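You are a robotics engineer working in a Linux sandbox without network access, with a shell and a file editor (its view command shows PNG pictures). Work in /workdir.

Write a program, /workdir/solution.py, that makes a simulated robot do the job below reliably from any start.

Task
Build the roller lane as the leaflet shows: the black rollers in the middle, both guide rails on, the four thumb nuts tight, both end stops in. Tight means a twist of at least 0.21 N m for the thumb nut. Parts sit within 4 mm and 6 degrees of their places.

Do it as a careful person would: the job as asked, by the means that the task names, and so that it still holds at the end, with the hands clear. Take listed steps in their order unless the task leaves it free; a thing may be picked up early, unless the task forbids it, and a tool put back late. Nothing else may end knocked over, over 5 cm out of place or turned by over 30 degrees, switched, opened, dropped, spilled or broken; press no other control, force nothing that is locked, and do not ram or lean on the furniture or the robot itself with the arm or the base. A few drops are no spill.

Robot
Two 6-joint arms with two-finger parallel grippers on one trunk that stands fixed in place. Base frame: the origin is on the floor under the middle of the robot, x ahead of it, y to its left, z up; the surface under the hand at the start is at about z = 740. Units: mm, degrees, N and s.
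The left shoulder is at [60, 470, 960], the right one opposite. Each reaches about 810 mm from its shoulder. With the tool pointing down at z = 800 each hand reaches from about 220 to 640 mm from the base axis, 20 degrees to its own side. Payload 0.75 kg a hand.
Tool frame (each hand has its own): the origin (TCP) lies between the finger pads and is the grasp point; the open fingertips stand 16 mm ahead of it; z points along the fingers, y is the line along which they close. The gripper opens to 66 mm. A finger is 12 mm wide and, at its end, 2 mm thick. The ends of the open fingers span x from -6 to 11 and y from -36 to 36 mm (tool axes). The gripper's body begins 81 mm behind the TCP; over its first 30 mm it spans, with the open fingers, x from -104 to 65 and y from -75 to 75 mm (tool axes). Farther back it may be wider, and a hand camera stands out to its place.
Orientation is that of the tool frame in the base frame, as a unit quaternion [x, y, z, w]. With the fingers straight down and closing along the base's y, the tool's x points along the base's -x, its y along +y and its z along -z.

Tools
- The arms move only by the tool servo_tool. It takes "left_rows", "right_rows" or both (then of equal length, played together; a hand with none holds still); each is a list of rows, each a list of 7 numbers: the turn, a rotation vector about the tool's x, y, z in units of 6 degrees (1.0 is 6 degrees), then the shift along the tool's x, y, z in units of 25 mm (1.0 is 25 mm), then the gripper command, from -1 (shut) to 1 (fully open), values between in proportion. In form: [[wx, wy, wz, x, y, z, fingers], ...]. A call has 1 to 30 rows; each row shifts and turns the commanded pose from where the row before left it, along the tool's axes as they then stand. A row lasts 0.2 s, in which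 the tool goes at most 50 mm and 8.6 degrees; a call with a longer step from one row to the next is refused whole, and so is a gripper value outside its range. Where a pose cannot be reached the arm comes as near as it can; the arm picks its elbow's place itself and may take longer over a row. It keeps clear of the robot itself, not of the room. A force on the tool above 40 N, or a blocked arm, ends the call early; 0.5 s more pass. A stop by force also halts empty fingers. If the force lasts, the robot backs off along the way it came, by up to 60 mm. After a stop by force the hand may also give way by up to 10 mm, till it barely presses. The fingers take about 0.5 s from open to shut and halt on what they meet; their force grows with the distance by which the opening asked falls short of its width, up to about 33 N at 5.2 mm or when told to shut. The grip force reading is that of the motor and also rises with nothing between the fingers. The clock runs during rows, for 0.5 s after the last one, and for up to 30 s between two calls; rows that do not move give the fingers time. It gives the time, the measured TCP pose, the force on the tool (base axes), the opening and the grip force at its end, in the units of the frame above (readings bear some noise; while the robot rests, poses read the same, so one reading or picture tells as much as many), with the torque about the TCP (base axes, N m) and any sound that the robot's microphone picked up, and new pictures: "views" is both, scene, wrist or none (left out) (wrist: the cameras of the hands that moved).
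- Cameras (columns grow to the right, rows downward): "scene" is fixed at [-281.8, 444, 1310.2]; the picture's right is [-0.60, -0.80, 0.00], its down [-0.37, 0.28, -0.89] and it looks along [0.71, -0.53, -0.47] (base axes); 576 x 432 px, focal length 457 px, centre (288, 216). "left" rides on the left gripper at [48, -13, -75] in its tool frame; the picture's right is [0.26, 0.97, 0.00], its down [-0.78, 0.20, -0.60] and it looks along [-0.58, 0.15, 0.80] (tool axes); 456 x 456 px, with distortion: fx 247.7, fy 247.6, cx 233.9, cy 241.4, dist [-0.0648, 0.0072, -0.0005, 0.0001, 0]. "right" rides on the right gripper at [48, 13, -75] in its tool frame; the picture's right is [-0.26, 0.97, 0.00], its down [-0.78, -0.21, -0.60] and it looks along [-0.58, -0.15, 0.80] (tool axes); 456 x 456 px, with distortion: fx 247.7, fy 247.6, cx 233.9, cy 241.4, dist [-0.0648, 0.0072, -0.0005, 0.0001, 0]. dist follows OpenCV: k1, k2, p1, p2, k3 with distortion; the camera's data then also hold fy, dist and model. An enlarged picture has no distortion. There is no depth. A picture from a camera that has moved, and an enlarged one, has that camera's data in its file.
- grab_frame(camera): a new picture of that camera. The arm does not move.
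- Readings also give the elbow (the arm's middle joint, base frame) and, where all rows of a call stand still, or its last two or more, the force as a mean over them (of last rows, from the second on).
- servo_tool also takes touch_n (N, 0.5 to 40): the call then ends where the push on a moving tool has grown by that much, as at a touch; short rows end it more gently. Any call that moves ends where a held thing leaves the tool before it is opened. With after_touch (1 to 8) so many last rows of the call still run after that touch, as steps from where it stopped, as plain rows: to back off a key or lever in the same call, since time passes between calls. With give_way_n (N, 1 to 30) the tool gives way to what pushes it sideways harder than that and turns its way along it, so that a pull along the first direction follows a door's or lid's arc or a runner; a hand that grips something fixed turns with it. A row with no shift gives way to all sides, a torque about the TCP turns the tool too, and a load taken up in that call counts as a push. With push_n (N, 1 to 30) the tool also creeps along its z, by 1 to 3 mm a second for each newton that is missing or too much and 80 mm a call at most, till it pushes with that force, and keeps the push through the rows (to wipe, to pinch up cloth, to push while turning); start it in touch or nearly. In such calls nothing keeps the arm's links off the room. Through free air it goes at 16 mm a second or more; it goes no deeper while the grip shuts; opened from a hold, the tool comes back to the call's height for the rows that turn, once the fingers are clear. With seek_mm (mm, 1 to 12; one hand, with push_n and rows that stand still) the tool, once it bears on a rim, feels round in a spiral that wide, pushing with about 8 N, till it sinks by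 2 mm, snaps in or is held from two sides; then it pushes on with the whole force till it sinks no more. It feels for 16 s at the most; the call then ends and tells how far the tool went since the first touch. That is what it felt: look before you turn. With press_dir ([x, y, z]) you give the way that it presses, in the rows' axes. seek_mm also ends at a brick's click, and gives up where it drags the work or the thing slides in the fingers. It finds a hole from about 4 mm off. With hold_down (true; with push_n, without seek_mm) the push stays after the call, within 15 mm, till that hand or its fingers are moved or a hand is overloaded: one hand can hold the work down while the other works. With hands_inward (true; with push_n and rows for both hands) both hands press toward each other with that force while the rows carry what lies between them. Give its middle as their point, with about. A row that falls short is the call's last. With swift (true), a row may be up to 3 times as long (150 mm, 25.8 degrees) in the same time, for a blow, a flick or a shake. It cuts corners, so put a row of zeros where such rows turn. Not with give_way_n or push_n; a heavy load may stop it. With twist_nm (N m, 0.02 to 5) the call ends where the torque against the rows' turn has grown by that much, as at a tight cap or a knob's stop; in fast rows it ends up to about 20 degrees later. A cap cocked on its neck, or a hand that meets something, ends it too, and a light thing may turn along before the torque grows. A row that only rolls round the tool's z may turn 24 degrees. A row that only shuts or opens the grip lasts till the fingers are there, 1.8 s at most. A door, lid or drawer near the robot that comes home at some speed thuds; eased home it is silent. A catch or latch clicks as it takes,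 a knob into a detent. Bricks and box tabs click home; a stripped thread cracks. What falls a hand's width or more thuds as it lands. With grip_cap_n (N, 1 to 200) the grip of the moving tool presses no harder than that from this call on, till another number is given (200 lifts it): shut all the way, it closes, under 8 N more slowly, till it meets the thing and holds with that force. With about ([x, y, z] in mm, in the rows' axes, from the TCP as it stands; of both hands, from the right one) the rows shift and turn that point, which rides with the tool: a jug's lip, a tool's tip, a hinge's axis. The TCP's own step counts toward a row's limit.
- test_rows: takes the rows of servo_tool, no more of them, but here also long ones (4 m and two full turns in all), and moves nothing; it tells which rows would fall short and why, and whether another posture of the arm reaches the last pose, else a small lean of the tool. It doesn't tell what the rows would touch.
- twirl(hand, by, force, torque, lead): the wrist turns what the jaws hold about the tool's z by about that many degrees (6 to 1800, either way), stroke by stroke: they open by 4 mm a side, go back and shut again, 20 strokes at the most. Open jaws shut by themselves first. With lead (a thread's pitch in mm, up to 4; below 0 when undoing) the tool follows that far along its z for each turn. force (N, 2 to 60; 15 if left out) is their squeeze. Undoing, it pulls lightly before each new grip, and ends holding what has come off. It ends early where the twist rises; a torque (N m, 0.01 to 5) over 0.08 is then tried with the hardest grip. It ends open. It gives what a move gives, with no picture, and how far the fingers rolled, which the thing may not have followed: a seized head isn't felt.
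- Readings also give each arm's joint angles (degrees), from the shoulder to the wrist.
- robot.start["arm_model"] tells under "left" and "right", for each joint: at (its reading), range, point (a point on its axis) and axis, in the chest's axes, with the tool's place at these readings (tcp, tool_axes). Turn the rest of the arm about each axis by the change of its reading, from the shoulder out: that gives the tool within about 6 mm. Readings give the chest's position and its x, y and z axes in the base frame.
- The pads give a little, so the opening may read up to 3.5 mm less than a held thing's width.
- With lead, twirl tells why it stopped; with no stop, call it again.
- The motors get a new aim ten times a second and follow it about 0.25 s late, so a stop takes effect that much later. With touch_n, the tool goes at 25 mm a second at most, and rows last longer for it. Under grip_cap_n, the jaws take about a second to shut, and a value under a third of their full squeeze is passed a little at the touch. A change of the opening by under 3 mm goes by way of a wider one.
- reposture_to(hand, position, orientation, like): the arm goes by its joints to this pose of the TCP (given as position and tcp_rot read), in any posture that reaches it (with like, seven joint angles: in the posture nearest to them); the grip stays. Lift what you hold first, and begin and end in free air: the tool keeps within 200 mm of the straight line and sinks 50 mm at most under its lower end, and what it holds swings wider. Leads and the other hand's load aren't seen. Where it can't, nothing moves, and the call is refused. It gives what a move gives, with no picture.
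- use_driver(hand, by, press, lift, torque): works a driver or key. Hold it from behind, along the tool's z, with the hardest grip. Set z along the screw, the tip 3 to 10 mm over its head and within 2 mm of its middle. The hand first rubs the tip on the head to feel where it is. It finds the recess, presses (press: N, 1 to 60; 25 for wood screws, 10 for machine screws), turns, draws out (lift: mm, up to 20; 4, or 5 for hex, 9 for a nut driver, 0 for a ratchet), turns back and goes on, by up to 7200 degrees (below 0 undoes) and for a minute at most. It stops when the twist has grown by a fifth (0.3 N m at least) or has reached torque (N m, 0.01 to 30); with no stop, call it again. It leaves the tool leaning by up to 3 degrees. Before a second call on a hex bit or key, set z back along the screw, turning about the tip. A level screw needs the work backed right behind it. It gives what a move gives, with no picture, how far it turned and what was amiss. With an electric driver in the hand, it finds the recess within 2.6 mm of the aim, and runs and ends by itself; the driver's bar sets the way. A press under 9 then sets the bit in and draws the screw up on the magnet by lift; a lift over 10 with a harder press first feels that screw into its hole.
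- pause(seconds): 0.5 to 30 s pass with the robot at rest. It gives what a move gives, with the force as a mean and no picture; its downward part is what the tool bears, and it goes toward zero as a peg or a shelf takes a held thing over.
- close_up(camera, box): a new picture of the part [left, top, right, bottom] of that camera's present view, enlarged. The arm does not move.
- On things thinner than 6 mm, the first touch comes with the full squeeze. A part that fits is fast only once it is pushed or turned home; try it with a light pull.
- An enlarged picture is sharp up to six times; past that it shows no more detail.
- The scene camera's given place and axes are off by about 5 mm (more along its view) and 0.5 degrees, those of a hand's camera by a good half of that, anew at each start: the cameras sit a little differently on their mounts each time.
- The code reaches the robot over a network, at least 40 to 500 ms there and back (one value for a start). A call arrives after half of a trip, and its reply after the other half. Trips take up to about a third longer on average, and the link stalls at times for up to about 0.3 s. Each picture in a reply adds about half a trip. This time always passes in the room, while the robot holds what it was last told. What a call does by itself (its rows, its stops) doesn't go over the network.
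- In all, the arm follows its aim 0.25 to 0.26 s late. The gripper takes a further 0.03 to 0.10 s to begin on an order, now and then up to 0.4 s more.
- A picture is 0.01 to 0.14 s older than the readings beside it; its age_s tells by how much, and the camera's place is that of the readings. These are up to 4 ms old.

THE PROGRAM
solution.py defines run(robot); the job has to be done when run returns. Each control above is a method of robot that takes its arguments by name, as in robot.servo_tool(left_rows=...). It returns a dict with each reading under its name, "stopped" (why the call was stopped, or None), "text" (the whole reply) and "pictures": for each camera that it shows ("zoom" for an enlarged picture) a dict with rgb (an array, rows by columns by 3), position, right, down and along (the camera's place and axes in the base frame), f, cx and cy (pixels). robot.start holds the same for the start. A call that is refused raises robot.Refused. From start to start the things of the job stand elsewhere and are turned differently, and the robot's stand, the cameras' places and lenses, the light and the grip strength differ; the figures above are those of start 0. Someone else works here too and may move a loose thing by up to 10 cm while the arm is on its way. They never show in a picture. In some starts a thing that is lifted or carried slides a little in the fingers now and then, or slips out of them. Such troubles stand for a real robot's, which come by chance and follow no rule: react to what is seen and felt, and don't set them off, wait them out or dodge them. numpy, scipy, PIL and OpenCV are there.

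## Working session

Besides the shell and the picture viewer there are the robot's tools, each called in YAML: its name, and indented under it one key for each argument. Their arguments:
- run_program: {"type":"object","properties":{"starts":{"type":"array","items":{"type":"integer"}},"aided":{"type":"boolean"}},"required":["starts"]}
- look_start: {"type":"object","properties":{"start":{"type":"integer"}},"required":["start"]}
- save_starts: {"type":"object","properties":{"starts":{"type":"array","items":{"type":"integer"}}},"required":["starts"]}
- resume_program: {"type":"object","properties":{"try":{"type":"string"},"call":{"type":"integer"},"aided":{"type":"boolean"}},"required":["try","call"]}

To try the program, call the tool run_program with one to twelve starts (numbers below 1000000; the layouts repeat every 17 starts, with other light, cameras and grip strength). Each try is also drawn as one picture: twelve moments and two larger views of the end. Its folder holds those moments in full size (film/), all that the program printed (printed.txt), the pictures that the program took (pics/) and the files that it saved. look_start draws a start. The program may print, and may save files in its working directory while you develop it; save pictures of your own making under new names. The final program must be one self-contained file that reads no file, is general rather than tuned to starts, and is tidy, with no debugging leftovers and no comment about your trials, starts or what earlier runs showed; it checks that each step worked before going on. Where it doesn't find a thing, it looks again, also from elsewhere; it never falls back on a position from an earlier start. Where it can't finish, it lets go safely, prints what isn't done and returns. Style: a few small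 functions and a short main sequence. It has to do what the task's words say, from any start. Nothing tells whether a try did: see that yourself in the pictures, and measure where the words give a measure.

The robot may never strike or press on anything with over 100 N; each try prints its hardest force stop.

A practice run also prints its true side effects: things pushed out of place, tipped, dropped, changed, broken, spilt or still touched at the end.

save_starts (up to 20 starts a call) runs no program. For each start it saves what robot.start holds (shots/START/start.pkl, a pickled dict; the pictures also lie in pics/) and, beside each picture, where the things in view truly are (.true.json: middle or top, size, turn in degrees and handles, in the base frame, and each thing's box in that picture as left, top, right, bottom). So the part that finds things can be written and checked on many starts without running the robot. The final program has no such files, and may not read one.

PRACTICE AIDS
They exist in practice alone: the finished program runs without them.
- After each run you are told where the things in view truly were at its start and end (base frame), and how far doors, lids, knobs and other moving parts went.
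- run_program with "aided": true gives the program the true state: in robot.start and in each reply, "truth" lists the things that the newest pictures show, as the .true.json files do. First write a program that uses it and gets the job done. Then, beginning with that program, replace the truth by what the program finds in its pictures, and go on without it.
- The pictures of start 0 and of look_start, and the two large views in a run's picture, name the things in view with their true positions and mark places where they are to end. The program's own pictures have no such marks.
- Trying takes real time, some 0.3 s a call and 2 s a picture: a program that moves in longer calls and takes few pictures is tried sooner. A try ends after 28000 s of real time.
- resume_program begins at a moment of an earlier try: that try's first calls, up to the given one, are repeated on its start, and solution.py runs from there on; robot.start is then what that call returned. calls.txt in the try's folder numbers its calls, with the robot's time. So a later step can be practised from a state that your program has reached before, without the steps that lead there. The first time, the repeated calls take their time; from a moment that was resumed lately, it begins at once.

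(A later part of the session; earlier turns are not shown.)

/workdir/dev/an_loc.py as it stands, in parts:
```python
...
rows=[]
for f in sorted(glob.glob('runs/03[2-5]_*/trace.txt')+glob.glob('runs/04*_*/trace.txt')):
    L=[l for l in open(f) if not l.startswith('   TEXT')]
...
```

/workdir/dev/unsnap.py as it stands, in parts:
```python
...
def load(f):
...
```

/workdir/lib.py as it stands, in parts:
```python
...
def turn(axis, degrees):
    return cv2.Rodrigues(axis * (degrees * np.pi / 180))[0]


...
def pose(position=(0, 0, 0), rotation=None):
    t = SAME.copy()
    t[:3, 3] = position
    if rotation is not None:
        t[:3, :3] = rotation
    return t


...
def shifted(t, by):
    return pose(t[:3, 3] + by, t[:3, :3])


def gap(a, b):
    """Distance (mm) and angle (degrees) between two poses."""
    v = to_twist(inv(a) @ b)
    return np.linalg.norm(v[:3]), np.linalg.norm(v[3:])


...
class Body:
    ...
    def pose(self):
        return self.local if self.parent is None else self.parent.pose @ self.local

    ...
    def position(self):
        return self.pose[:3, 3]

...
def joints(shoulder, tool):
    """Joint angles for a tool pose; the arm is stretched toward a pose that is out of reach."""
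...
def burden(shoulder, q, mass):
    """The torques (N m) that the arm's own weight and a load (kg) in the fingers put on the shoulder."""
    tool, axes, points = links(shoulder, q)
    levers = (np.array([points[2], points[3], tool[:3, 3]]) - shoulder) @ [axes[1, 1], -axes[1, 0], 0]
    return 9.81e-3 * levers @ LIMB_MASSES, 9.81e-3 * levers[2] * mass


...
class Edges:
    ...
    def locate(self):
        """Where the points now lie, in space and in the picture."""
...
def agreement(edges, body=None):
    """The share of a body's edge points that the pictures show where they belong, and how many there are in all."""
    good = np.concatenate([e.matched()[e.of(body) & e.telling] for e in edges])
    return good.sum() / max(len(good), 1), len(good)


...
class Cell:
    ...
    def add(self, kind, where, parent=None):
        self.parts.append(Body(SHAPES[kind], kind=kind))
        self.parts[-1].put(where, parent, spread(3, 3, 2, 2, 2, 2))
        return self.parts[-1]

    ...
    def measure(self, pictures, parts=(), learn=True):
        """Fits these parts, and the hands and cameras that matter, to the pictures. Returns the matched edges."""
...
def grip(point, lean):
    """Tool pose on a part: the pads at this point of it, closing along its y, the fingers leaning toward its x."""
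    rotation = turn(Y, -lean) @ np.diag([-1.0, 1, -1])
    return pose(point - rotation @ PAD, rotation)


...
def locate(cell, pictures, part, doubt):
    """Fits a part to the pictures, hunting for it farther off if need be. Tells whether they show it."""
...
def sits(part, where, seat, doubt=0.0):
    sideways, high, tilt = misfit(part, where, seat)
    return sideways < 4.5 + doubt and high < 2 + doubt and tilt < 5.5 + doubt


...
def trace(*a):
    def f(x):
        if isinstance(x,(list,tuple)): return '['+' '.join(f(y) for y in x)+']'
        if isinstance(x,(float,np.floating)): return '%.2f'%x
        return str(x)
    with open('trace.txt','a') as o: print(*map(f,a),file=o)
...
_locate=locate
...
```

```bash
cd /workdir && cat > dev/t_ghost.py <<'E'
import sys,glob,random; sys.path.insert(0,'/workdir/dev')
from unsnap import *
random.seed(int(sys.argv[1]))
files=glob.glob('runs/040_*/snap_*_locate.pkl')+glob.glob('runs/035_*/snap_*_locate.pkl'); random.shuffle(files)
res={}
S_shown=S.shown
S.shown=lambda e,p,least=.55: S_shown(e,p,.7 if least==.7 else .01)
for f in files[:int(sys.argv[2])]:
    cell,pics,part,d=load(f)
    if part is None or part.parent not in (cell.left.tool,cell.right.tool): continue
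    seats=[s for s in S.SEATS if s.kind==part.kind and s not in cell.built]
    if not seats: continue
    seat=min(seats,key=lambda s:S.gap(cell.frame.pose@s.local,part.pose)[0])
    if np.linalg.norm((cell.frame.pose@seat.local)[:2,3]-part.position[:2])>15: continue
    cell.measure(pics,[part])
    ghost=cell.add(part.kind,S.shifted(cell.frame.pose@seat.local,(seat.depth-1)*S.Z))
    S.locate(cell,pics,ghost,(1.5,1.5,3,4,2,.7))
    e=cell.measure(pics,[ghost],learn=False); sh,n=S.agreement(e,ghost)
    print(part.kind,'%.2f'%sh,n,S.sits(ghost,cell.frame.pose@seat.local,seat),[('%.2f %d'%S.agreement([x],ghost)) for x in e],f,flush=True)
E
(timeout 500 python3 dev/t_ghost.py 1 330 > /tmp/g1.txt &  timeout 500 python3 dev/t_ghost.py 2 330 > /tmp/g2.txt; wait); cat /tmp/g1.txt /tmp/g2.txt | sort -k1,1 -k2,2nr | awk '{c[$1]++; if(c[$1]<=7)print} END{for(k in c)print k,c[k]}'
```

```text
black 0.42 231 False ['0.13 15', '0.53 154', '0.21 62'] runs/040_start407/snap_0198_locate.pkl
black 0.40 129 False ['0.03 40', '0.84 58', '0.03 31'] runs/040_start408/snap_0154_locate.pkl
black 0.29 208 False ['0.00 0', '0.29 185', '0.26 23'] runs/040_start405/snap_0094_locate.pkl
black 0.29 208 False ['0.00 0', '0.29 185', '0.26 23'] runs/040_start405/snap_0094_locate.pkl
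black 0.25 158 True ['0.30 100', '0.21 42', '0.00 16'] runs/035_start308/snap_0175_locate.pkl
black 0.21 210 True ['0.00 42', '0.30 141', '0.07 27'] runs/040_start402/snap_0117_locate.pkl
black 0.20 256 False ['0.77 61', '0.02 167', '0.07 28'] runs/040_start405/snap_0132_locate.pkl
nut 1.00 15 False ['1.00 13', '0.00 0', '1.00 2'] runs/035_start308/snap_0485_locate.pkl
nut 1.00 57 False ['1.00 26', '1.00 6', '1.00 25'] runs/035_start308/snap_0783_locate.pkl
nut 1.00 90 False ['1.00 61', '1.00 13', '1.00 16'] runs/040_start408/snap_0329_locate.pkl
nut 0.98 114 False ['1.00 40', '0.95 20', '0.98 54'] runs/035_start304/snap_0765_locate.pkl
nut 0.98 94 False ['0.96 56', '1.00 14', '1.00 24'] runs/035_start306/snap_0646_locate.pkl
nut 0.96 50 False ['0.94 31', '1.00 10', '1.00 9'] runs/035_start301/snap_0598_locate.pkl
nut 0.95 40 False ['1.00 11', '0.87 15', '1.00 14'] runs/035_start310/snap_0761_locate.pkl
rail 0.02 170 True ['0.00 40', '0.00 63', '0.04 67'] runs/040_start411/snap_0254_locate.pkl
rail 0.02 170 True ['0.00 40', '0.00 63', '0.04 67'] runs/040_start411/snap_0254_locate.pkl
rail 0.01 161 False ['0.00 0', '0.01 83', '0.00 78'] runs/035_start300/snap_0283_locate.pkl
rail 0.01 161 False ['0.00 0', '0.01 83', '0.00 78'] runs/035_start300/snap_0283_locate.pkl
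rail 0.01 164 True ['0.00 0', '0.01 113', '0.00 51'] runs/040_start407/snap_0324_locate.pkl
rail 0.00 106 True ['0.00 0', '0.00 20', '0.00 86'] runs/040_start402/snap_0296_locate.pkl
rail 0.00 118 True ['0.00 0', '0.00 55', '0.00 63'] runs/035_start311/snap_0256_locate.pkl
steel 0.95 80 False ['0.98 42', '0.91 32', '1.00 6'] runs/040_start411/snap_0067_locate.pkl
steel 0.95 80 False ['0.98 42', '0.91 32', '1.00 6'] runs/040_start411/snap_0067_locate.pkl
steel 0.87 188 False ['0.86 119', '0.90 69', '0.00 0'] runs/040_start400/snap_0204_locate.pkl
steel 0.85 263 False ['0.91 75', '0.81 175', '1.00 13'] runs/035_start303/snap_0169_locate.pkl
steel 0.85 263 False ['0.91 75', '0.81 175', '1.00 13'] runs/035_start303/snap_0169_locate.pkl
steel 0.85 336 False ['0.84 176', '0.91 118', '0.76 42'] runs/035_start303/snap_0048_locate.pkl
steel 0.82 171 False ['0.81 118', '0.85 26', '0.89 27'] runs/040_start403/snap_0116_locate.pkl
stop 0.63 125 False ['0.99 80', '0.00 21', '0.00 24'] runs/035_start304/snap_0901_locate.pkl
stop 0.63 125 False ['0.99 80', '0.00 21', '0.00 24'] runs/035_start304/snap_0901_locate.pkl
stop 0.59 148 False ['1.00 76', '0.21 33', '0.13 39'] runs/035_start310/snap_0954_locate.pkl
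stop 0.50 101 False ['1.00 41', '0.22 18', '0.14 42'] runs/035_start305/snap_0817_locate.pkl
stop 0.36 207 False ['0.96 77', '0.00 32', '0.00 98'] runs/040_start411/snap_0962_locate.pkl
stop 0.33 156 False ['1.00 45', '0.00 66', '0.13 45'] runs/040_start407/snap_0950_locate.pkl
stop 0.30 243 False ['0.96 68', '0.04 135', '0.03 40'] runs/035_start310/snap_0897_locate.pkl
nut 46
rail 24
steel 29
black 37
stop 28
```

```bash
cd /workdir && for s in 406 410; do echo == $s; grep -E "^MOVE.*nut|WRENCH|HEIGHT|TROUBLE|STOP|REACH|END|CRASH|denied" runs/040_start$s/trace.txt | cut -c1-260; done
```

```text
== 406
MOVE right nut [483.8  -86.2  740.62] -> table [ -80. -468.    0.] cost 0.41 grip -0.17 15.00 tilt 0.00 call 28
MOVE right nut [ 323.23 -314.51  745.39] -> far right thumb nut [  90. -150.   64.] cost 0.06 grip -0.17 15.00 tilt 0.00 call 325
WRENCH right 180 130 0.00 call 365
HEIGHT 7.72 
HEIGHT 0.16 
MOVE right nut [ 303.56 -469.72  739.99] -> near right thumb nut [ -90. -150.   64.] cost 0.06 grip -0.17 15.00 tilt 0.00 call 439
WRENCH right 45 130 0.00 call 478
HEIGHT 7.60 
HEIGHT 0.06 
MOVE left nut [ 308.92 -211.98  739.71] -> far left thumb nut [ 90. 150.  64.] cost 2.51 grip -5.76 48.00 tilt 0.00 call 556
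WRENCH left 310 130 0.00 call 596
HEIGHT 7.51 
HEIGHT -0.17 
MOVE right nut [ 369.16 -473.66  739.48] -> near left thumb nut [-90. 150.  64.] cost 0.66 grip -3.69 35.00 tilt 0.00 call 668
WRENCH left 0 130 0.00 call 706
HEIGHT 7.31 
   REACH 773 servo_tool [left hand out of reach, approached as far as the arm can: row 1 (row 1: the arm can't take that pose from this posture; short by 0.0 mm and 3.0 degrees)]
TROUBLE the fingers caught on the nut call 775
WRENCH left 0 130 0.00 call 777
HEIGHT -0.08 
   REACH 785 servo_tool [left hand out of reach, approached as far as the arm can: row 1 (row 1: the arm can't take that pose from this posture; short by 0.0 mm and 3.0 degrees)]
TROUBLE the fingers caught on the nut call 787
WRENCH left 285 125 48.00 call 789
HEIGHT -0.13 
HEIGHT 0.04 
END calls 961 cpu 117.77 MB 254
== 410
MOVE right nut [ 309.97 -337.49  739.51] -> far right thumb nut [  90. -150.   64.] cost 0.13 grip -0.17 15.00 tilt 0.00 call 332
WRENCH right 85 130 15.00 call 366
HEIGHT 7.55 
HEIGHT -0.06 
MOVE right nut [ 408.49 -390.78  744.  ] -> near right thumb nut [ -90. -150.   64.] cost 0.13 grip 2.50 0.00 tilt 0.00 call 442
denied nut [ 320.85 -466.77  739.38] 0.08 24
TROUBLE things are not where they were call 449
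MOVE right nut [ 407.94 -389.9   744.84] -> near right thumb nut [ -90. -150.   64.] cost 0.00 grip 2.50 0.00 tilt 0.00 call 459
denied nut [ 320.94 -466.7   739.24] 0.09 23
TROUBLE things are not where they were call 467
MOVE right nut [ 480.12 -505.94  739.14] -> near right thumb nut [ -90. -150.   64.] cost 0.30 grip 2.50 0.00 tilt 0.00 call 477
WRENCH right 180 130 25.00 call 513
HEIGHT 7.70 
HEIGHT 0.34 
MOVE right nut [ 407.69 -390.38  745.39] -> table [-210.  156.    0.] cost 3.42 grip -0.17 15.00 tilt 0.00 call 588
MOVE left nut [338.27  55.99 739.75] -> far left thumb nut [ 90. 150.  64.] cost 0.93 grip -4.83 42.00 tilt 0.00 call 620
WRENCH left 0 70 42.00 call 660
HEIGHT 7.40 
   STOP 688 servo_tool stopped in row 9 (left hand): the arm was blocked (hand on something outside); the commanded pose is now the measured one
TROUBLE the fingers caught on the nut call 690
WRENCH left 0 70 42.00 call 692
HEIGHT 6.56 
   STOP 722 servo_tool stopped in row 3 (left hand): the force on the tool passed its limit at 40 N (the readings are from after the stop); the commanded pose is now the measured one
TROUBLE the fingers lost the nut call 724
WRENCH left 0 70 42.00 call 726
HEIGHT 5.47 
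   STOP 751 servo_tool stopped in row 13 (left hand): the force on the tool passed its limit at 40 N (the readings are from after the stop); the commanded pose is now the measured one
TROUBLE the fingers caught on the nut call 753
WRENCH left 0 70 42.00 call 755
HEIGHT 4.50 
   STOP 791 servo_tool stopped in row 12 (left hand): the force on the tool passed its limit at 40 N (the readings are from after the stop); the commanded pose is now the measured one
TROUBLE the fingers caught on the nut call 793
WRENCH left 345 45 35.00 call 795
HEIGHT 3.47 
HEIGHT -0.16 
MOVE right nut [ 321.78 -466.12  739.4 ] -> near left thumb nut [-90. 150.  64.] cost 1.17 grip -1.96 25.00 tilt 0.00 call 874
WRENCH left 0 130 35.00 call 910
HEIGHT 7.74 
HEIGHT 0.29 
END calls 1130 cpu 152.83 MB 326
```

```bash
cd /workdir && awk '/WRENCH left 0 70 42.00 call 660/{f=1} f{print} /HEIGHT -0.16/{exit}' runs/040_start410/trace.txt | grep -v "TEXT.*stops so far" | cut -c1-170
```

```text
WRENCH left 0 70 42.00 call 660
travel right 18 0.00 [-0.06  0.17 -0.15  0.1  -0.02 -0.25]
locate nut [-0.29  0.16  0.04 -0.17  0.11  0.  ] [[0.99 71] [0.85 47]]
HEIGHT 7.40 
travel left 6 0.00 [-0.02 -0.    0.19 -0.25  0.05  0.06]
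   stroke h 7.4 len 70 op 26.1 twist 0.09 lag -1.1 [-0.61  0.86 -0.95]
   stroke h 7.2 len 70 op 26.3 twist 0.12 lag -1.2 [-0.68  1.38 -1.55]
   stroke h 6.9 len 70 op 26.2 twist 0.14 lag -1.2 [-0.96  0.97 -1.45]
   stroke h 6.7 len 70 op 26.8 twist 0.05 lag -1.2 [-0.44 -0.6   1.63]
   STOP 688 servo_tool stopped in row 9 (left hand): the arm was blocked (hand on something outside); the commanded pose is now the measured one
TROUBLE the fingers caught on the nut call 690
WRENCH left 0 70 42.00 call 692
locate nut [-0.05  0.08 -0.83 -0.13  0.21 -0.  ] [[0.95 63] [0.95 59]]
HEIGHT 6.56 
travel left 17 0.00 [-0.02  0.06 -0.23 -0.22  0.17  0.11]
   stroke h 6.6 len 70 op 26.3 twist 0.14 lag -0.7 [-1.17  0.6  -2.31]
   stroke h 6.3 len 70 op 26.1 twist 0.11 lag -0.8 [-0.4   0.56 -3.49]
   stroke h 6.1 len 70 op 26.7 twist 0.11 lag -0.7 [ 0.24 -0.9   0.68]
   stroke h 5.8 len 70 op 26.0 twist 0.15 lag -0.7 [-1.12  2.24 -4.91]
   STOP 722 servo_tool stopped in row 3 (left hand): the force on the tool passed its limit at 40 N (the readings are from after the stop); the commanded pose is now the 
TROUBLE the fingers lost the nut call 724
WRENCH left 0 70 42.00 call 726
locate nut [-0.32  0.07 -1.09 -0.14  0.17  0.  ] [[0.94 68] [0.98 53]]
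HEIGHT 5.47 
travel left 3 0.00 [-0.03 -0.58 -0.71 -0.5   0.66  0.37]
   stroke h 5.5 len 70 op 26.2 twist 0.17 lag -0.8 [-1.04  3.14 -3.34]
   stroke h 5.2 len 70 op 26.3 twist 0.14 lag -1.3 [-0.36  0.59  2.16]
   stroke h 5.0 len 70 op 27.0 twist 0.10 lag -0.8 [-0.06  0.17  1.03]
   stroke h 4.7 len 70 op 26.0 twist 0.09 lag -1.4 [-1.4   0.97  0.15]
   STOP 751 servo_tool stopped in row 13 (left hand): the force on the tool passed its limit at 40 N (the readings are from after the stop); the commanded pose is now the
TROUBLE the fingers caught on the nut call 753
WRENCH left 0 70 42.00 call 755
locate nut [-0.22  0.34 -0.97 -0.13  0.19 -0.  ] [[0.92 71] [1.00 49]]
HEIGHT 4.50 
travel left 5 0.00 [ 0.05 -0.41 -0.32 -0.85  0.6   0.83]
   stroke h 4.5 len 70 op 26.2 twist 0.14 lag -0.8 [-0.02 -0.43 -0.11]
   stroke h 4.3 len 70 op 26.0 twist 0.15 lag -1.1 [-0.67  2.02 -1.15]
   stroke h 4.0 len 70 op 26.2 twist 0.14 lag -1.4 [-2.13  3.61 -7.27]
   stroke h 3.8 len 70 op 26.3 twist 0.10 lag -1.1 [-0.81  1.54 -3.8 ]
   stroke h 3.5 len 70 op 26.3 twist 0.13 lag -1.2 [-1.18  2.37 -1.08]
   STOP 791 servo_tool stopped in row 12 (left hand): the force on the tool passed its limit at 40 N (the readings are from after the stop); the commanded pose is now the
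TROUBLE the fingers caught on the nut call 793
WRENCH left 345 45 35.00 call 795
locate nut [-0.26  0.3  -1.03 -0.12  0.15  0.  ] [[0.93 69] [0.98 56]]
HEIGHT 3.47 
travel left 4 0.00 [-0.01 -0.71  1.64 -0.08 -0.66 -0.02]
   stroke h 3.5 len 45 op 26.5 twist 0.10 lag -0.8 [-1.18  1.33 -1.72]
   stroke h 3.3 len 45 op 26.7 twist 0.13 lag -0.5 [-1.89  1.55 -4.72]
   stroke h 3.2 len 45 op 26.3 twist 0.12 lag -1.0 [-0.59  0.74 -0.45]
   stroke h 3.0 len 45 op 26.6 twist 0.09 lag -0.6 [-0.34  0.57 -0.52]
   stroke h 2.8 len 45 op 26.3 twist 0.08 lag -1.1 [-1.64  1.51 -3.81]
   stroke h 2.7 len 45 op 26.8 twist 0.10 lag -0.8 [-0.82  1.15 -1.21]
   stroke h 2.5 len 45 op 26.3 twist 0.11 lag -0.5 [-0.76  0.96 -0.46]
   stroke h 2.4 len 45 op 27.0 twist 0.08 lag -0.4 [-0.17  0.53 -1.74]
   stroke h 2.2 len 45 op 26.4 twist -0.03 lag -0.3 [-1.17  1.1  -0.15]
   stroke h 2.1 len 45 op 26.8 twist 0.15 lag -0.4 [-0.13  0.45 -0.57]
   stroke h 1.9 len 45 op 26.3 twist 0.08 lag -0.6 [-0.9   0.97 -1.78]
   stroke h 1.8 len 45 op 26.6 twist 0.12 lag -0.4 [-0.34  0.49  0.63]
   stroke h 1.6 len 45 op 26.1 twist 0.15 lag -0.5 [-0.26  0.71 -0.32]
   stroke h 1.4 len 45 op 26.8 twist 0.10 lag -0.2 [-0.38  0.84 -1.07]
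   stroke h 1.3 len 45 op 26.4 twist 0.10 lag -0.6 [-0.3   0.69 -0.35]
   stroke h 1.1 len 45 op 26.7 twist 0.11 lag -0.7 [-0.03  0.44 -0.12]
   stroke h 1.0 len 45 op 26.4 twist 0.09 lag -0.6 [-1.33  1.39 -2.6 ]
   stroke h 0.8 len 45 op 26.5 twist 0.11 lag -0.5 [-0.21  0.42 -0.13]
   stroke h 0.7 len 44 op 26.6 twist 0.08 lag -0.5 [-0.36  1.13 -0.87]
   stroke h 0.5 len 44 op 26.6 twist 0.08 lag -0.5 [-2.27  2.21 -4.44]
   stroke h 0.4 len 44 op 26.6 twist 0.08 lag -0.5 [-0.93  1.06 -1.16]
   stroke h 0.2 len 44 op 26.4 twist 0.10 lag -0.5 [-1.62  1.52 -2.98]
   stroke h 0.0 len 44 op 27.0 twist 0.12 lag -0.4 [-1.43  1.48 -2.94]
   stroke h -0.1 len 44 op 26.6 twist 0.64 lag -1.9 [ 0.09  0.27 -0.07]
   halts 40.00 [0.05 0.02 -0.02 0.06 0.03 0.07]
   stroke h -0.3 len 44 op 40.1 twist 0.07 lag -0.2 [ 1.29 -2.11  2.56]
   halts 0.00 [0.34 0.56 0.31 0.24 0.29 0.56]
   stroke h -0.3 len 44 op 26.5 twist 0.56 lag -1.6 [-1.35  1.37 -3.19]
   halts 0.00 [0.31 0.54 0.31 0.19 0.27 0.54]
   stroke h -0.3 len 44 op 25.9 twist 0.54 lag -1.3 [-0.19  0.4  -0.25]
locate nut [-0.06  0.22 -0.16 -0.2   0.19  0.  ] [[0.88 83] [0.83 46]]
HEIGHT -0.16 
```

```bash
cd /workdir && cat src/b_kin.py; cat > dev/an_st.py <<'E'
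import sys,pickle,numpy as np
np.set_printoptions(precision=1,suppress=True,linewidth=200)
L=pickle.load(open('runs/%s/log.pkl'%sys.argv[1],'rb')); arm=sys.argv[2]
for e in L:
    if int(sys.argv[3])<=e['n']<=int(sys.argv[4]):
        a=e[arm]; print(e['n'],e['tool'][:5],a['rows'],'tgt',a['target'],'q-t',a['q']-a['target'],'c-t',a['c']-a['target'],'way',a['way'].astype(int),'F',a['F'],'op %.0f'%a['op'],a['pose'][:3,3])
E
python3 dev/an_st.py 040_start410 left 666 692
```

```text
# ---------------------------------------------------------------- arm geometry

UPPER_ARM, FOREARM, HAND = np.array([60.0, 0, 300.0]), 300.0, 199.8
# Masses (kg) at the elbow, the wrist and the fingers, and the torques (N m) that the shoulder can lift and hold.
LIMB_MASSES, LIFTS, HOLDS = (1.55, 1.85, .4), 18.7, 20.8
JOINT_LOW = np.array([-175.0, -104, 2, -175, -105, -175])
JOINT_HIGH = np.array([175.0, 70, 178, 175, 126, 175])


def links(shoulder, q):
    """Tool pose, joint axes and points on them, for six joint angles."""
    base = turn(Z, q[0])
    elbow = shoulder + base @ turn(Y, q[1]) @ UPPER_ARM
    fore = base @ turn(Y, q[1] + q[2])
    wrist = elbow + FOREARM * fore[:, 2]
    rolled = fore @ turn(Z, q[3])
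    tool = rolled @ turn(Y, q[4]) @ turn(Z, q[5])
    axes = np.array([Z, base[:, 1], base[:, 1], fore[:, 2], rolled[:, 1], tool[:, 2]])
    return pose(wrist + HAND * tool[:, 2], tool), axes, np.array([shoulder, shoulder, elbow, wrist, wrist, wrist])


def joints(shoulder, tool):
    """Joint angles for a tool pose; the arm is stretched toward a pose that is out of reach."""
    x, y, z = tool[:3, 3] - HAND * tool[:3, 2] - shoulder
    upper, bent, far = hypot(*UPPER_ARM), atan2(UPPER_ARM[0], UPPER_ARM[2]), hypot(x, y, z)
    elbow = acos(max(-1, min((far ** 2 - upper ** 2 - FOREARM ** 2) / (2 * upper * FOREARM), 1)))
    lift = atan2(hypot(x, y), z) - atan2(FOREARM * sin(elbow), upper + FOREARM * cos(elbow))
    q = np.degrees([atan2(y, x), lift - bent, elbow + bent])
    r = (turn(Z, q[0]) @ turn(Y, q[1] + q[2])).T @ tool[:3, :3]
    wrist = np.degrees([atan2(r[1, 2], r[0, 2]), atan2(hypot(r[0, 2], r[1, 2]), r[2, 2]), atan2(r[2, 1], -r[2, 0])])
    return np.concatenate([q, wrist])


def jacobian(shoulder, q):
    """Twist of the tool, in its own axes, for one degree of each joint."""
    tool, axes, points = links(shoulder, q)
    back = tool[:3, :3].T
    return np.vstack([back @ np.radians(cross(axes, tool[:3, 3] - points)).T, back @ axes.T])


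def burden(shoulder, q, mass):
    """The torques (N m) that the arm's own weight and a load (kg) in the fingers put on the shoulder."""
    tool, axes, points = links(shoulder, q)
    levers = (np.array([points[2], points[3], tool[:3, 3]]) - shoulder) @ [axes[1, 1], -axes[1, 0], 0]
    return 9.81e-3 * levers @ LIMB_MASSES, 9.81e-3 * levers[2] * mass


def lead(shoulder, q, way, mass):
    """Degrees by which the command of each joint must lead it, against its sag and its friction on the way it turns."""
    own, load = burden(shoulder, q, mass)
    sag = [0, -.3 - .085 * own - .28 * load, -.3 - .15 * load, 0, -.05, 0]
    return sag + way * np.array([.15, .45 + .045 * own + .07 * load, .33, .14, .22, .14])


def sweep(shoulder, a, b):
    """Joint angles along a straight line in the joints, with a soft start and end."""
    probe = [links(shoulder, a + (b - a) * s)[0] for s in np.linspace(0, 1, 9)]
    far, turned = np.max([gap(p, q) for p, q in zip(probe, probe[1:])], axis=0) * 8
    n = int(max(far / 28, turned / 6)) + 3
    shares = np.cumsum(np.minimum(np.minimum(np.arange(n) + 1, n - np.arange(n)), 3))
    return [a + (b - a) * s for s in shares / shares[-1]]
667 servo 6 tgt [-43.9  65.8  28.5  32.2  54.5 -59.1] q-t [-0.  -0.   0.2 -0.3  0.   0.1] c-t [-0.1 -0.6 -0.6  0.1  0.2 -0.1] way [-1  1 -1  1  1 -1] F [-12.8  13.6   1.5] op 41 [633.   51.4 856.1]
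668 servo 4 tgt [-43.9  67.2  29.8  33.3  52.2 -61. ] q-t [-0.1 -0.6 -0.2 -0.2  0.3  0.2] c-t [-0.2 -0.6  0.   0.1 -0.3 -0.1] way [-1  1  1  1 -1 -1] F [-5.1  6.2  3.7] op 41 [634.1  50.  843.3]
669 servo 1 tgt [-43.9  67.3  29.8  33.3  52.2 -61. ] q-t [ 0.1 -1.   0.5 -0.3 -0.2  0.2] c-t [ 0.2 -0.4  0.6  0.1 -0.9 -0.3] way [ 1  1  1  1 -1 -1] F [-20.3  19.7   5.3] op 41 [634.7  50.7 843.9]
670 servo 1 tgt [-43.9  67.3  29.8  33.3  52.2 -61. ] q-t [ 0.1 -0.5  1.2  0.3 -1.2 -0.7] c-t [ 0.2 -0.2  1.2  0.2 -1.5 -0.5] way [ 1  1  1  1 -1 -1] F [-1.5  1.   3.8] op 41 [634.4  50.8 835.2]
671 servo 13 tgt [-28.6  64.6  35.1 -36.8  47.9  53.2] q-t [-0.3 -0.8  1.7  0.  -1.8 -0.5] c-t [ 0.2 -0.2  0.6 -0.  -1.  -0.2] way [ 1  1 -1 -1  1  1] F [-15.2   8.3   7.3] op 26 [637.6  55.1 836.4]
672 servo 13 tgt [-43.9  67.3  29.7  33.3  52.2 -61. ] q-t [ 0.2 -0.7  1.9 -0.2 -1.6 -0.2] c-t [-0.1 -0.2  0.6  0.2 -1.  -0.5] way [-1  1 -1  1  1 -1] F [-14.2  14.5   2.5] op 40 [634.1  52.  832.9]
673 servo 1 tgt [-43.9  67.3  29.7  33.3  52.2 -61. ] q-t [ 0.1 -0.9  0.6 -0.3 -0.6 -0.1] c-t [-0.1 -0.3  0.4  0.4 -0.8 -0.6] way [-1  1 -1  1  1 -1] F [-19.7  21.1   5.3] op 40 [634.8  49.7 842.3]
674 servo 1 tgt [-43.9  67.3  29.7  33.3  52.2 -61. ] q-t [-0.  -0.5  1.9  0.2 -1.6 -0.5] c-t [-0.1 -0.1  1.6  0.5 -1.5 -0.6] way [-1  1  1  1 -1 -1] F [-0.8  0.6  4.6] op 40 [632.8  50.5 830.8]
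675 servo 1 tgt [-43.9  67.3  29.7  33.3  52.2 -61. ] q-t [ 0.1 -0.5  0.2  0.2 -0.2 -0.1] c-t [ 0.2 -0.2  0.6  0.6 -0.6 -0.6] way [ 1  1 -1  1  1 -1] F [-9.1  8.8  5. ] op 40 [635.5  51.6 840.9]
676 servo 1 tgt [-43.9  67.3  29.7  33.3  52.2 -61. ] q-t [ 0.1 -0.5  0.4 -0.2 -0.4 -0.1] c-t [-0.1 -0.1  1.6  0.2 -1.3 -0.7] way [-1  1  1 -1 -1 -1] F [-3.7  4.6  6.3] op 40 [634.5  50.7 838.7]
677 servo 13 tgt [-28.6  64.6  35.2 -36.8  47.8  53.2] q-t [-0.2 -0.9  1.8 -0.2 -1.9 -0.5] c-t [ 0.2 -0.1  1.   0.2 -0.9 -0.4] way [ 1  1 -1 -1  1  1] F [-12.4   4.2   9.1] op 26 [637.6  54.6 836.8]
678 servo 13 tgt [-43.9  67.4  29.7  33.3  52.2 -61. ] q-t [ 0.1 -0.5  2.   0.5 -1.3 -0.4] c-t [-0.1 -0.1  1.   0.5 -0.9 -0.7] way [-1  1 -1  1  1 -1] F [-12.8  12.8   6.8] op 40 [633.3  52.8 830.2]
679 servo 1 tgt [-43.9  67.4  29.7  33.3  52.2 -61. ] q-t [ 0.  -0.9  0.6  0.3 -0.4 -0.3] c-t [-0.1 -0.1  0.7  0.5 -0.7 -0.8] way [-1  1 -1  1  1 -1] F [-12.2  11.5   5.5] op 40 [635.3  51.1 842.6]
680 servo 1 tgt [-43.9  67.4  29.7  33.3  52.2 -61. ] q-t [-0.  -0.4  1.9 -0.  -1.3 -0.6] c-t [-0.1  0.   1.9  0.1 -1.6 -0.8] way [-1  1  1 -1 -1 -1] F [-1.8  2.   4.6] op 40 [631.8  51.  829.2]
681 servo 1 tgt [-43.9  67.4  29.7  33.3  52.2 -61. ] q-t [-0.  -0.8  1.1  0.1 -0.7 -0.3] c-t [-0.1 -0.1  0.8  0.6 -0.8 -0.5] way [-1  1 -1  1  1  1] F [-19.9  21.4   5.2] op 40 [633.6  50.4 838.5]
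682 servo 13 tgt [-28.6  64.7  35.2 -36.8  47.8  53.2] q-t [-0.3 -0.7  1.2  0.5 -1.4 -1.1] c-t [ 0.2 -0.1  0.8  0.3 -0.8 -0.5] way [ 1  1 -1 -1  1  1] F [-13.2   5.7   9.2] op 26 [637.9  54.9 836.5]
683 servo 13 tgt [-43.9  67.4  29.7  33.3  52.2 -61.1] q-t [ 0.1 -0.7  1.1  0.4 -0.9 -0.1] c-t [-0.1 -0.1  0.7  0.6 -0.7 -0.7] way [-1  1 -1  1  1 -1] F [-19.4  19.3   5.5] op 40 [634.8  51.4 837.3]
684 servo 1 tgt [-43.9  67.4  29.7  33.3  52.2 -61.1] q-t [ 0.  -0.4  2.1  0.2 -1.2 -0.8] c-t [-0.1 -0.   1.5  0.2 -0.8 -0.9] way [-1  1  1 -1  1 -1] F [-8.5  8.   3. ] op 40 [631.5  52.4 827.1]
685 servo 1 tgt [-43.9  67.4  29.7  33.3  52.2 -61.1] q-t [-0.  -1.4 -0.7  0.3  0.4 -0.2] c-t [-0.1 -0.1  0.3  0.7 -0.4 -0.5] way [-1  1 -1  1  1  1] F [-25.2  26.2   7.5] op 40 [637.5  49.2 856.6]
686 servo 1 tgt [-43.9  67.4  29.7  33.3  52.2 -61.1] q-t [ 0.1 -0.5  0.9 -0.3 -0.9  0.4] c-t [ 0.3  0.2  2.5  0.1 -2.1 -0.4] way [ 1  1  1 -1 -1  1] F [-6.3  5.7  7.2] op 40 [633.9  50.5 834.8]
687 servo 13 tgt [-28.6  64.7  35.2 -36.8  47.8  53.2] q-t [-0.  -0.4  1.1 -0.  -1.  -0.9] c-t [ 0.3  0.2  1.9  0.1 -1.6 -0.4] way [ 1  1 -1 -1  1  1] F [-18.6   9.8  13.9] op 27 [637.5  56.5 833.1]
688 servo 13 tgt [-43.9  67.4  29.8  33.3  52.2 -61.1] q-t [  9.3 -10.9  25.1 -41.8 -26.9  80.8] c-t [-0.   0.2  1.9  0.4 -1.6 -0.7] way [-1  1 -1  1  1 -1] F [-14.3  10.7   0.8] op 42 [631.7  63.3 813.4]
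689 repos 0 tgt [-34.7  56.5  54.8  -8.5  25.3  19.7] q-t [-0.   0.  -0.1  0.2 -0.   0.3] c-t [0. 0. 0. 0. 0. 0.] way [0 0 0 0 0 0] F [ 5.  -3.1  1.4] op 42 [632.   63.2 813.7]
690 repos 0 tgt [-34.7  56.5  54.8  -8.5  25.3  19.7] q-t [-0.  -0.  -0.   0.1 -0.   0.5] c-t [-0.  -1.8 -0.3 -0.  -0.1  0. ] way [0 0 0 0 0 0] F [ 5.5 -2.8  1.2] op 42 [631.9  63.2 813.8]
691 servo 2 tgt [-34.7  56.5  54.8  -8.4  25.3  20.1] q-t [ 0.3  0.   0.  -0.4  0.2  0.6] c-t [-0.  -1.8 -0.3 -0.  -0.1  0. ] way [0 0 0 0 0 0] F [-3.1  3.6 -0.8] op 54 [632.7  65.4 813.2]
692 servo 6 tgt [-34.9  53.   54.9  -7.6  28.9  19. ] q-t [-0.   0.1  0.4  0.1 -0.3  0.1] c-t [-0.2 -3.   0.   0.1  0.2 -0.2] way [-1 -1  1  1  1 -1] F [13.2 -9.4 -3.7] op 54 [627.6  62.4 844.8]
```

```bash
cd /workdir && cat > dev/an_wr.py <<'E'
import sys,glob,re; sys.path.insert(0,'/workdir/dev')
from unsnap import *
C={0:(495,-50),1:(595,-50),2:(545,-100),3:(595,-50),4:(545,-50),5:(495,-100),6:(495,50),7:(495,0),8:(545,0),9:(495,-50),10:(545,50),11:(495,-50),12:(445,0),13:(595,50),14:(445,100),15:(445,0),16:(445,0)}
rows=[]
for f in sorted(glob.glob('runs/03[2-5]_*/trace.txt')+glob.glob('runs/04*_*/trace.txt')):
    s=int(f.split('start')[1].split('/')[0]); c=C[s%17]; seat=None; cur=None
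    for l in open(f):
        if l.startswith('MOVE') and 'thumb nut' in l: seat=[x for x in S.NUT_SEATS if x.name in l][0]
        if l.startswith('WRENCH'):
            _,arm,first,length,lean=l.split()[:5]; first,length,lean=float(first),float(length),float(lean)
            sh=np.array([60,470 if arm=='left' else -470,960.]); home=S.pose([*c,740])@seat.local
            hold=S.grip([0,0,12+abs(lean)/14],lean)
            Q=np.array([S.joints(sh,home@S.pose(rotation=S.turn(S.Z,a))@hold) for a in np.linspace(first,first-length,int(length/7.5)+2)])
            cur=dict(run=f.split('/')[1],seat=seat.name[:10],arm=arm,first=first,length=length,lean=lean,step=np.abs(np.diff(Q,axis=0)).max(0),minq2=Q[:,2].min(),maxq1=Q[:,1].max(),miss=[],stops=0,burden=max(S.burden(sh,q,0)[0] for q in Q)); rows.append(cur)
        if l.startswith('   stroke') and cur: cur['miss'].append([float(x) for x in l[l.index('[')+1:l.index(']')].split()])
        if l.startswith('TROUBLE the fingers') and ('caught' in l or 'lost' in l) and cur: cur['stops']+=1
rows=[r for r in rows if r['miss']]
for r in rows: m=np.array(r['miss']); r['rms']=np.sqrt((m**2).sum(1).mean())
rows.sort(key=lambda r:-r['step'][1])
for r in rows:
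    if r['step'][1]>1.2 or r['rms']>2.5 or r['stops']: print(r['run'],r['seat'],r['arm'],r['first'],r['length'],r['lean'],'step',r['step'][1:3].round(1),'q2 %.0f q1 %.0f burden %.1f rms %.1f'%(r['minq2'],r['maxq1'],r['burden'],r['rms']),len(r['miss']),'STOPS'*r['stops'])
print(len(rows),np.percentile([r['step'][1] for r in rows],[25,50,75,90]),np.percentile([r['rms'] for r in rows],[25,50,75,90]))
E
python3 dev/an_wr.py
```

```text
040_start410 far left t left 0.0 70.0 42.0 step [10.8 21.7] q2 11 q1 77 burden 18.4 rms 1.9 4 STOPS
040_start410 far left t left 0.0 70.0 42.0 step [10.8 21.7] q2 11 q1 77 burden 18.4 rms 3.6 4 STOPS
040_start410 far left t left 0.0 70.0 42.0 step [10.8 21.7] q2 11 q1 77 burden 18.4 rms 2.8 4 STOPS
040_start410 far left t left 0.0 70.0 42.0 step [10.8 21.7] q2 11 q1 77 burden 18.4 rms 4.5 5 STOPS
035_start300 far left t left 25.0 125.0 35.0 step [ 7.8 15.5] q2 24 q1 70 burden 18.0 rms 1.6 21 
040_start410 far left t left 345.0 45.0 35.0 step [ 7.2 14.5] q2 11 q1 76 burden 18.4 rms 2.6 27 
035_start310 far left t left 15.0 95.0 42.0 step [ 6.7 13.4] q2 28 q1 69 burden 18.1 rms 3.2 28 
040_start411 far right  right 70.0 95.0 42.0 step [ 6.3 12.6] q2 30 q1 68 burden 18.0 rms 2.5 28 
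035_start303 far right  right 105.0 130.0 35.0 step [ 6.2 12.4] q2 30 q1 66 burden 17.8 rms 1.5 24 
032_start121 far left t left 0.0 75.0 48.0 step [ 6.1 12.4] q2 28 q1 70 burden 18.2 rms 5.2 32 
035_start308 far left t left 0.0 75.0 48.0 step [ 6.1 12.4] q2 28 q1 70 burden 18.2 rms 4.4 34 
032_start129 far right  right 80.0 90.0 42.0 step [ 6.1 12.2] q2 29 q1 68 burden 18.1 rms 2.5 28 
032_start127 far right  right 85.0 110.0 42.0 step [ 5.7 11.4] q2 36 q1 65 burden 17.8 rms 2.1 25 
032_start127 far left t left 20.0 105.0 42.0 step [ 5.5 10.9] q2 36 q1 65 burden 17.8 rms 1.6 28 
035_start311 far left t left 10.0 100.0 48.0 step [ 5.4 11. ] q2 39 q1 65 burden 17.8 rms 1.6 28 
032_start122 far right  right 70.0 90.0 42.0 step [ 5.2 10.5] q2 34 q1 66 burden 17.9 rms 1.4 28 
035_start309 far right  right 70.0 90.0 42.0 step [ 5.2 10.5] q2 34 q1 66 burden 17.9 rms 1.9 28 
032_start133 far right  right 105.0 125.0 35.0 step [ 5.2 10.4] q2 36 q1 63 burden 17.7 rms 1.9 23 
040_start405 far right  right 105.0 125.0 35.0 step [ 5.2 10.4] q2 36 q1 63 burden 17.7 rms 1.6 21 
032_start119 far left t left 25.0 120.0 35.0 step [ 5.1 10.2] q2 35 q1 64 burden 17.7 rms 1.5 25 
032_start130 far left t left 25.0 120.0 35.0 step [ 5.1 10.2] q2 35 q1 64 burden 17.7 rms 1.3 23 
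035_start306 far left t left 25.0 120.0 35.0 step [ 5.1 10.2] q2 35 q1 64 burden 17.7 rms 1.5 25 
040_start400 far left t left 25.0 120.0 35.0 step [ 5.1 10.2] q2 35 q1 64 burden 17.7 rms 1.8 23 
032_start125 far right  right 95.0 115.0 35.0 step [ 5.1 10.1] q2 35 q1 64 burden 17.7 rms 1.1 25 
040_start408 far left t left 20.0 115.0 35.0 step [ 5.1 10.1] q2 35 q1 64 burden 17.7 rms 1.2 25 
040_start404 far left t left 15.0 85.0 48.0 step [4.8 9.8] q2 41 q1 64 burden 17.7 rms 0.9 31 
035_start310 far right  right 85.0 110.0 25.0 step [4.8 9.5] q2 29 q1 65 burden 17.8 rms 1.7 24 
035_start302 far left t left 20.0 90.0 48.0 step [4.7 9.6] q2 41 q1 64 burden 17.7 rms 1.2 28 
032_start129 far left t left 35.0 120.0 25.0 step [4.7 9.4] q2 29 q1 65 burden 17.8 rms 1.3 22 
032_start120 far right  right 65.0 85.0 42.0 step [4.4 8.7] q2 39 q1 63 burden 17.8 rms 1.7 29 
035_start307 far right  right 65.0 85.0 42.0 step [4.4 8.7] q2 39 q1 63 burden 17.8 rms 1.3 31 
040_start409 far right  right 65.0 85.0 42.0 step [4.4 8.7] q2 39 q1 63 burden 17.8 rms 1.1 30 
040_start410 near left  left 0.0 130.0 35.0 step [4.1 8.1] q2 48 q1 58 burden 17.0 rms 1.7 21 
032_start120 far left t left 355.0 50.0 48.0 step [3.4 6.8] q2 37 q1 66 burden 18.1 rms 0.9 46 
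035_start307 far left t left 355.0 50.0 48.0 step [3.4 6.8] q2 37 q1 66 burden 18.1 rms 1.3 46 
035_start309 far left t left 355.0 50.0 48.0 step [3.4 6.8] q2 37 q1 66 burden 18.1 rms 1.0 46 
040_start409 far left t left 355.0 50.0 48.0 step [3.4 6.8] q2 37 q1 66 burden 18.1 rms 0.9 46 
040_start411 far left t left 355.0 50.0 48.0 step [3.4 6.8] q2 37 q1 66 burden 18.1 rms 1.6 47 
040_start404 far right  right 55.0 50.0 48.0 step [3.4 6.8] q2 37 q1 66 burden 18.1 rms 1.4 46 
032_start121 far right  right 85.0 130.0 15.0 step [3.3 6.5] q2 28 q1 65 burden 17.7 rms 1.5 23 
035_start308 far right  right 85.0 130.0 15.0 step [3.3 6.5] q2 28 q1 65 burden 17.7 rms 1.6 23 
040_start410 far right  right 85.0 130.0 15.0 step [3.3 6.5] q2 28 q1 65 burden 17.7 rms 1.6 24 
032_start122 far left t left 350.0 40.0 42.0 step [3.1 6.2] q2 29 q1 68 burden 18.3 rms 1.9 57 
035_start302 far right  right 55.0 35.0 48.0 step [3.  6.1] q2 38 q1 65 burden 18.0 rms 1.5 64 
040_start406 near left  left 285.0 125.0 48.0 step [2.7 5.5] q2 47 q1 61 burden 16.6 rms 3.9 4 
040_start408 far right  right 90.0 130.0 15.0 step [1.8 3.5] q2 48 q1 55 burden 16.9 rms 1.1 23 
040_start410 near right right 180.0 130.0 25.0 step [1.7 3.1] q2 69 q1 45 burden 15.3 rms 1.0 22 
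040_start402 far right  right 185.0 130.0 0.0 step [0.2 0.3] q2 32 q1 62 burden 17.5 rms 1.9 19 STOPS
040_start402 far right  right 185.0 130.0 0.0 step [0.2 0.3] q2 32 q1 62 burden 17.5 rms 2.6 9 
040_start411 near left  left 305.0 130.0 0.0 step [0.1 0.2] q2 42 q1 57 burden 17.2 rms 3.0 25 
035_start305 far right  right 180.0 130.0 0.0 step [0.1 0.2] q2 46 q1 55 burden 17.0 rms 2.7 22 
040_start406 far right  right 180.0 130.0 0.0 step [0.1 0.2] q2 46 q1 55 burden 17.0 rms 2.9 22 
040_start411 near right right 25.0 130.0 0.0 step [0.1 0.1] q2 70 q1 42 burden 15.3 rms 2.7 22 
035_start302 near left  left 0.0 130.0 0.0 step [0.1 0.1] q2 70 q1 42 burden 15.3 rms 2.9 20 
040_start409 near right right 30.0 130.0 0.0 step [0.1 0.1] q2 70 q1 42 burden 15.3 rms 2.6 22 
032_start119 near left  left 0.0 130.0 0.0 step [0.1 0.1] q2 76 q1 39 burden 14.8 rms 3.1 22 
035_start304 near right right 45.0 130.0 0.0 step [0.  0.1] q2 97 q1 28 burden 12.6 rms 2.5 23 
040_start406 near left  left 0.0 130.0 0.0 step [0.  0.1] q2 97 q1 28 burden 12.6 rms 1.2 23 STOPS
040_start406 near left  left 0.0 130.0 0.0 step [0.  0.1] q2 97 q1 28 burden 12.6 rms 0.7 1 STOPS
140 [0.06 0.1  3.36 5.43] [1.46 1.71 2.14 2.57]
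```

```bash
cd /workdir && python3 dev/an_st.py 040_start406 left 762 790 | cut -c1-200; grep -n -A12 "REACH 773" runs/040_start406/trace.txt | cut -c1-200 | head -5; python3 - <<'E'
import pickle
s=pickle.load(open('/workdir/runs/040_start406/start.pkl','rb'))
print(s['arm_model']['left']['range'])
E
```

```text
762 servo 1 tgt [-48.5  28.1  97.2   2.   54.1  14.1] q-t [-0.1 -0.2  0.3  0.1 -0.6 -0.8] c-t [-0.2  0.1 -1.1 -0.3 -0.3 -0.2] way [-1  1 -1 -1 -1  1] F [-2.7  2.8  2.2] op 40 [359.7 142.7 825.9]
763 servo 1 tgt [-48.5  28.1  97.3   2.   54.   21.4] q-t [-0.  -0.   0.2 -0.2 -0.5 -0.1] c-t [-0.2  0.1 -0.4 -0.3 -0.3 -0.2] way [-1  1  1 -1 -1  1] F [ 1.6 -0.5  2. ] op 40 [359.3 142.4 825.5]
764 servo 1 tgt [-48.6  28.1  97.4   2.   54.   28.7] q-t [ 0.  -0.1  0.3 -0.2 -0.5 -0.2] c-t [-0.2  0.1 -0.4 -0.3 -0.3 -0.2] way [-1  1  1 -1 -1  1] F [ 0.9 -0.9  2.6] op 40 [359.  142.9 825.1]
765 servo 1 tgt [-48.6  28.   97.4   2.   53.9  35.9] q-t [-0.   0.1  0.4 -0.  -0.5 -0.3] c-t [-0.2  0.1 -0.4 -0.3 -0.3 -0.2] way [-1  1  1 -1 -1  1] F [ 2.5 -1.5  1.6] op 40 [357.9 144.  823.6]
766 servo 9 tgt [-48.3  28.2  97.2   2.   54.1  -7.7] q-t [ 0.1 -0.1  0.5 -0.1 -0.5  0.2] c-t [ 0.1  0.1 -1.1 -0.3  0.1 -0.5] way [ 1  1 -1 -1  1 -1] F [-2.9  3.9  0.8] op 40 [360.2 144.9 825. ]
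767 servo 4 tgt [-48.3  28.1  97.2   2.   54.1  -0.4] q-t [ 0.1 -0.   0.2 -0.2 -0.2 -2.5] c-t [-0.2  0.1 -1.2 -0.3  0.2 -0.3] way [-1  1 -1 -1  1  1] F [-2.3  3.4  0.6] op 26 [359.9 144.1 825.1]
768 servo 1 tgt [-48.4  28.1  97.2   2.   54.1   6.8] q-t [ 0.1  0.   0.1 -0.2 -0.1 -3.1] c-t [-0.2  0.1 -1.2 -0.3  0.2 -0.3] way [-1  1 -1 -1  1  1] F [-3.3  5.2  0.6] op 26 [359.7 143.9 825.1]
769 servo 1 tgt [-48.5  28.1  97.2   2.   54.1  14.1] q-t [ 0.1  0.   0.2 -0.3 -0.4 -2.1] c-t [-0.2  0.1 -1.2 -0.3 -0.2 -0.3] way [-1  1 -1 -1 -1  1] F [-2.2  1.5  1.4] op 27 [359.8 143.3 824.9]
770 servo 1 tgt [-48.5  28.1  97.3   2.   54.   21.4] q-t [ 0.1  0.   0.2 -0.4 -0.6 -1.4] c-t [-0.2  0.1 -0.5 -0.3 -0.2 -0.3] way [-1  1  1 -1 -1  1] F [ 4.5 -5.3 10.3] op 27 [359.8 142.7 824.7]
771 servo 1 tgt [-48.6  28.1  97.4   2.   54.   28.7] q-t [ 0.   0.1  0.1 -0.2 -0.5 -1.7] c-t [-0.2  0.1 -0.5 -0.3 -0.2 -0.3] way [-1  1  1 -1 -1  1] F [ 3.8 -1.9  8.4] op 26 [359.5 142.3 824.6]
772 servo 1 tgt [-48.6  28.   97.4   2.   53.9  35.9] q-t [ 0.1  0.1  0.2 -0.2 -0.6 -3.1] c-t [-0.2  0.1 -0.5 -0.3 -0.2 -0.3] way [-1  1  1 -1 -1  1] F [ 2.6 -3.1  6.8] op 26 [359.2 142.4 824.3]
773 servo 9 tgt [-48.3  28.2  97.2   2.   54.1  -7.7] q-t [-0.3 -0.   0.4 -0.1 -0.8 40.8] c-t [ 0.1  0.1 -1.2 -0.3  0.2 -0.6] way [ 1  1 -1 -1  1 -1] F [-1.6  1.4 -0.4] op 40 [359.5 142.6 824.4]
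774 repos 0 tgt [-48.6  28.1  97.6   1.9  53.3  33.1] q-t [0. 0. 0. 0. 0. 0.] c-t [0. 0. 0. 0. 0. 0.] way [0 0 0 0 0 0] F [-0.3 -0.6 -1.2] op 40 [359.5 142.6 824.4]
775 repos 0 tgt [-48.6  28.1  97.6   1.9  53.3  33.1] q-t [ 0.  0. -0. -0.  0.  0.] c-t [ 0.  -1.4 -0.3  0.  -0.1 -0. ] way [0 0 0 0 0 0] F [ 0.4 -0.1 -1.4] op 40 [359.6 142.5 824.5]
776 servo 2 tgt [-48.6  28.2  97.5   1.9  53.4  33.1] q-t [ 0.  -0.  -0.1 -0.   0.1  0. ] c-t [ 0.  -1.4 -0.3 -0.  -0.1  0. ] way [0 0 0 0 0 0] F [-2.5  2.3 -2.3] op 52 [359.7 142.4 824.8]
777 servo 6 tgt [-48.6  24.5  95.8   1.9  58.7  33.1] q-t [-0.   0.2 -0.2  0.1  0.1  0.1] c-t [ 0.  -2.4 -0.6 -0.   0.2  0. ] way [ 0 -1 -1  0  1  0] F [ 0.1 -0.8 -5.9] op 52 [360.  142.3 858.7]
778 servo 1 tgt [-48.6  25.   96.1   1.9  58.   33.1] q-t [-0.  -0.  -0.1  0.   0.1  0.3] c-t [ 0.  -0.3  0.  -0.  -0.3  0. ] way [ 0  1  1  0 -1  0] F [-0.5 -0.3  3.5] op 40 [359.7 142.2 855.9]
782 servo 16 tgt [-47.9  25.7  96.5   2.   57.3 -50.3] q-t [-0.  -0.1  0.2  0.1 -0.3  0.2] c-t [ 0.1 -0.3  0.   0.1 -0.3 -0.1] way [ 1  1  1  1 -1 -1] F [-2.3  1.7  1.9] op 40 [361.6 145.6 848.1]
783 servo 22 tgt [-48.3  28.2  97.2   2.   54.1  -7.7] q-t [ 0.  -0.3  0.2  0.1 -0.2  0.2] c-t [-0.2 -0.4  0.   0.1 -0.3  0.1] way [-1  1  1  1 -1  1] F [ 1.9 -0.9  3.4] op 40 [361.2 143.8 827.7]
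784 servo 9 tgt [-48.6  28.   97.4   2.   53.9  35.9] q-t [ 0.  -0.1  0.2 -0.1 -0.6 -2.5] c-t [-0.1 -0.4  0.   0.1 -0.3  0.1] way [-1  1  1  1 -1  1] F [ 3.4 -4.8  9.6] op 26 [359.2 142.5 825.9]
785 servo 9 tgt [-48.3  28.2  97.2   2.   54.1  -7.7] q-t [-0.4 -0.2  0.4  0.  -0.6 41.4] c-t [ 0.2 -0.4 -0.6  0.1  0.2 -0.1] way [ 1  1 -1  1  1 -1] F [-1.4  2.4 -0.1] op 40 [359.4 142.6 826. ]
786 repos 0 tgt [-48.6  28.   97.5   2.   53.6  33.7] q-t [-0. -0.  0.  0. -0. -0.] c-t [0. 0. 0. 0. 0. 0.] way [0 0 0 0 0 0] F [-2.3  2.9 -2.1] op 40 [359.3 142.7 826.1]
787 repos 0 tgt [-48.6  28.   97.5   2.   53.6  33.7] q-t [ 0.  -0.  -0.1 -0.   0.1  0. ] c-t [ 0.  -1.4 -0.3  0.  -0.1  0. ] way [0 0 0 0 0 0] F [-2.3  2.5 -1.1] op 40 [359.5 142.5 826.3]
788 servo 2 tgt [-48.6  27.9  97.5   2.   53.6  33.7] q-t [-0.  -0.1  0.1  0.  -0.1 -0. ] c-t [ 0.  -1.4 -0.3 -0.  -0.1  0. ] way [0 0 0 0 0 0] F [-0.7  0.1 -0.9] op 52 [359.4 142.4 826.6]
789 servo 6 tgt [-48.7  24.3  95.9   2.   58.8  33.7] q-t [ 0.   0.1 -0.2  0.1  0.3 -0. ] c-t [ 0.  -2.4 -0.6  0.   0.2  0. ] way [ 0 -1 -1  0  1  0] F [ 0.4  0.  -5.1] op 52 [359.7 142.7 861.8]
790 servo 2 tgt [-48.7  25.4  96.5   2.   57.   33.7] q-t [-0.  -0.2 -0.   0.1  0.2 -0.2] c-t [-0.2 -0.3  0.   0.  -0.3 -0. ] way [-1  1  1  0 -1  0] F [ 1.5 -0.9  4. ] op 40 [359.2 142.2 851.8]
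445:   REACH 773 servo_tool [left hand out of reach, approached as far as the arm can: row 1 (row 1: the arm can't take that pose from this posture; short by 0.0 mm and 3.0 degrees)]
446-   TEXT 773 [left hand out of reach, approached as far as the arm can: row 1 (row 1: the arm can't take that pose from this posture; short by 0.0 mm and 3.0 degrees)]
447-TROUBLE the fingers caught on the nut call 775
448-WRENCH left 0 130 0.00 call 777
449-locate nut [ 0.25  0.02 -7.39 -0.15  0.02  0.  ] [[0.73 93] [0.88 92]]
[[-175.0, 175.0], [-104.0, 70.0], [0.0, 0.0], [2.0, 178.0], [-175.0, 175.0], [-105.0, 126.0], [-175.0, 175.0]]
```

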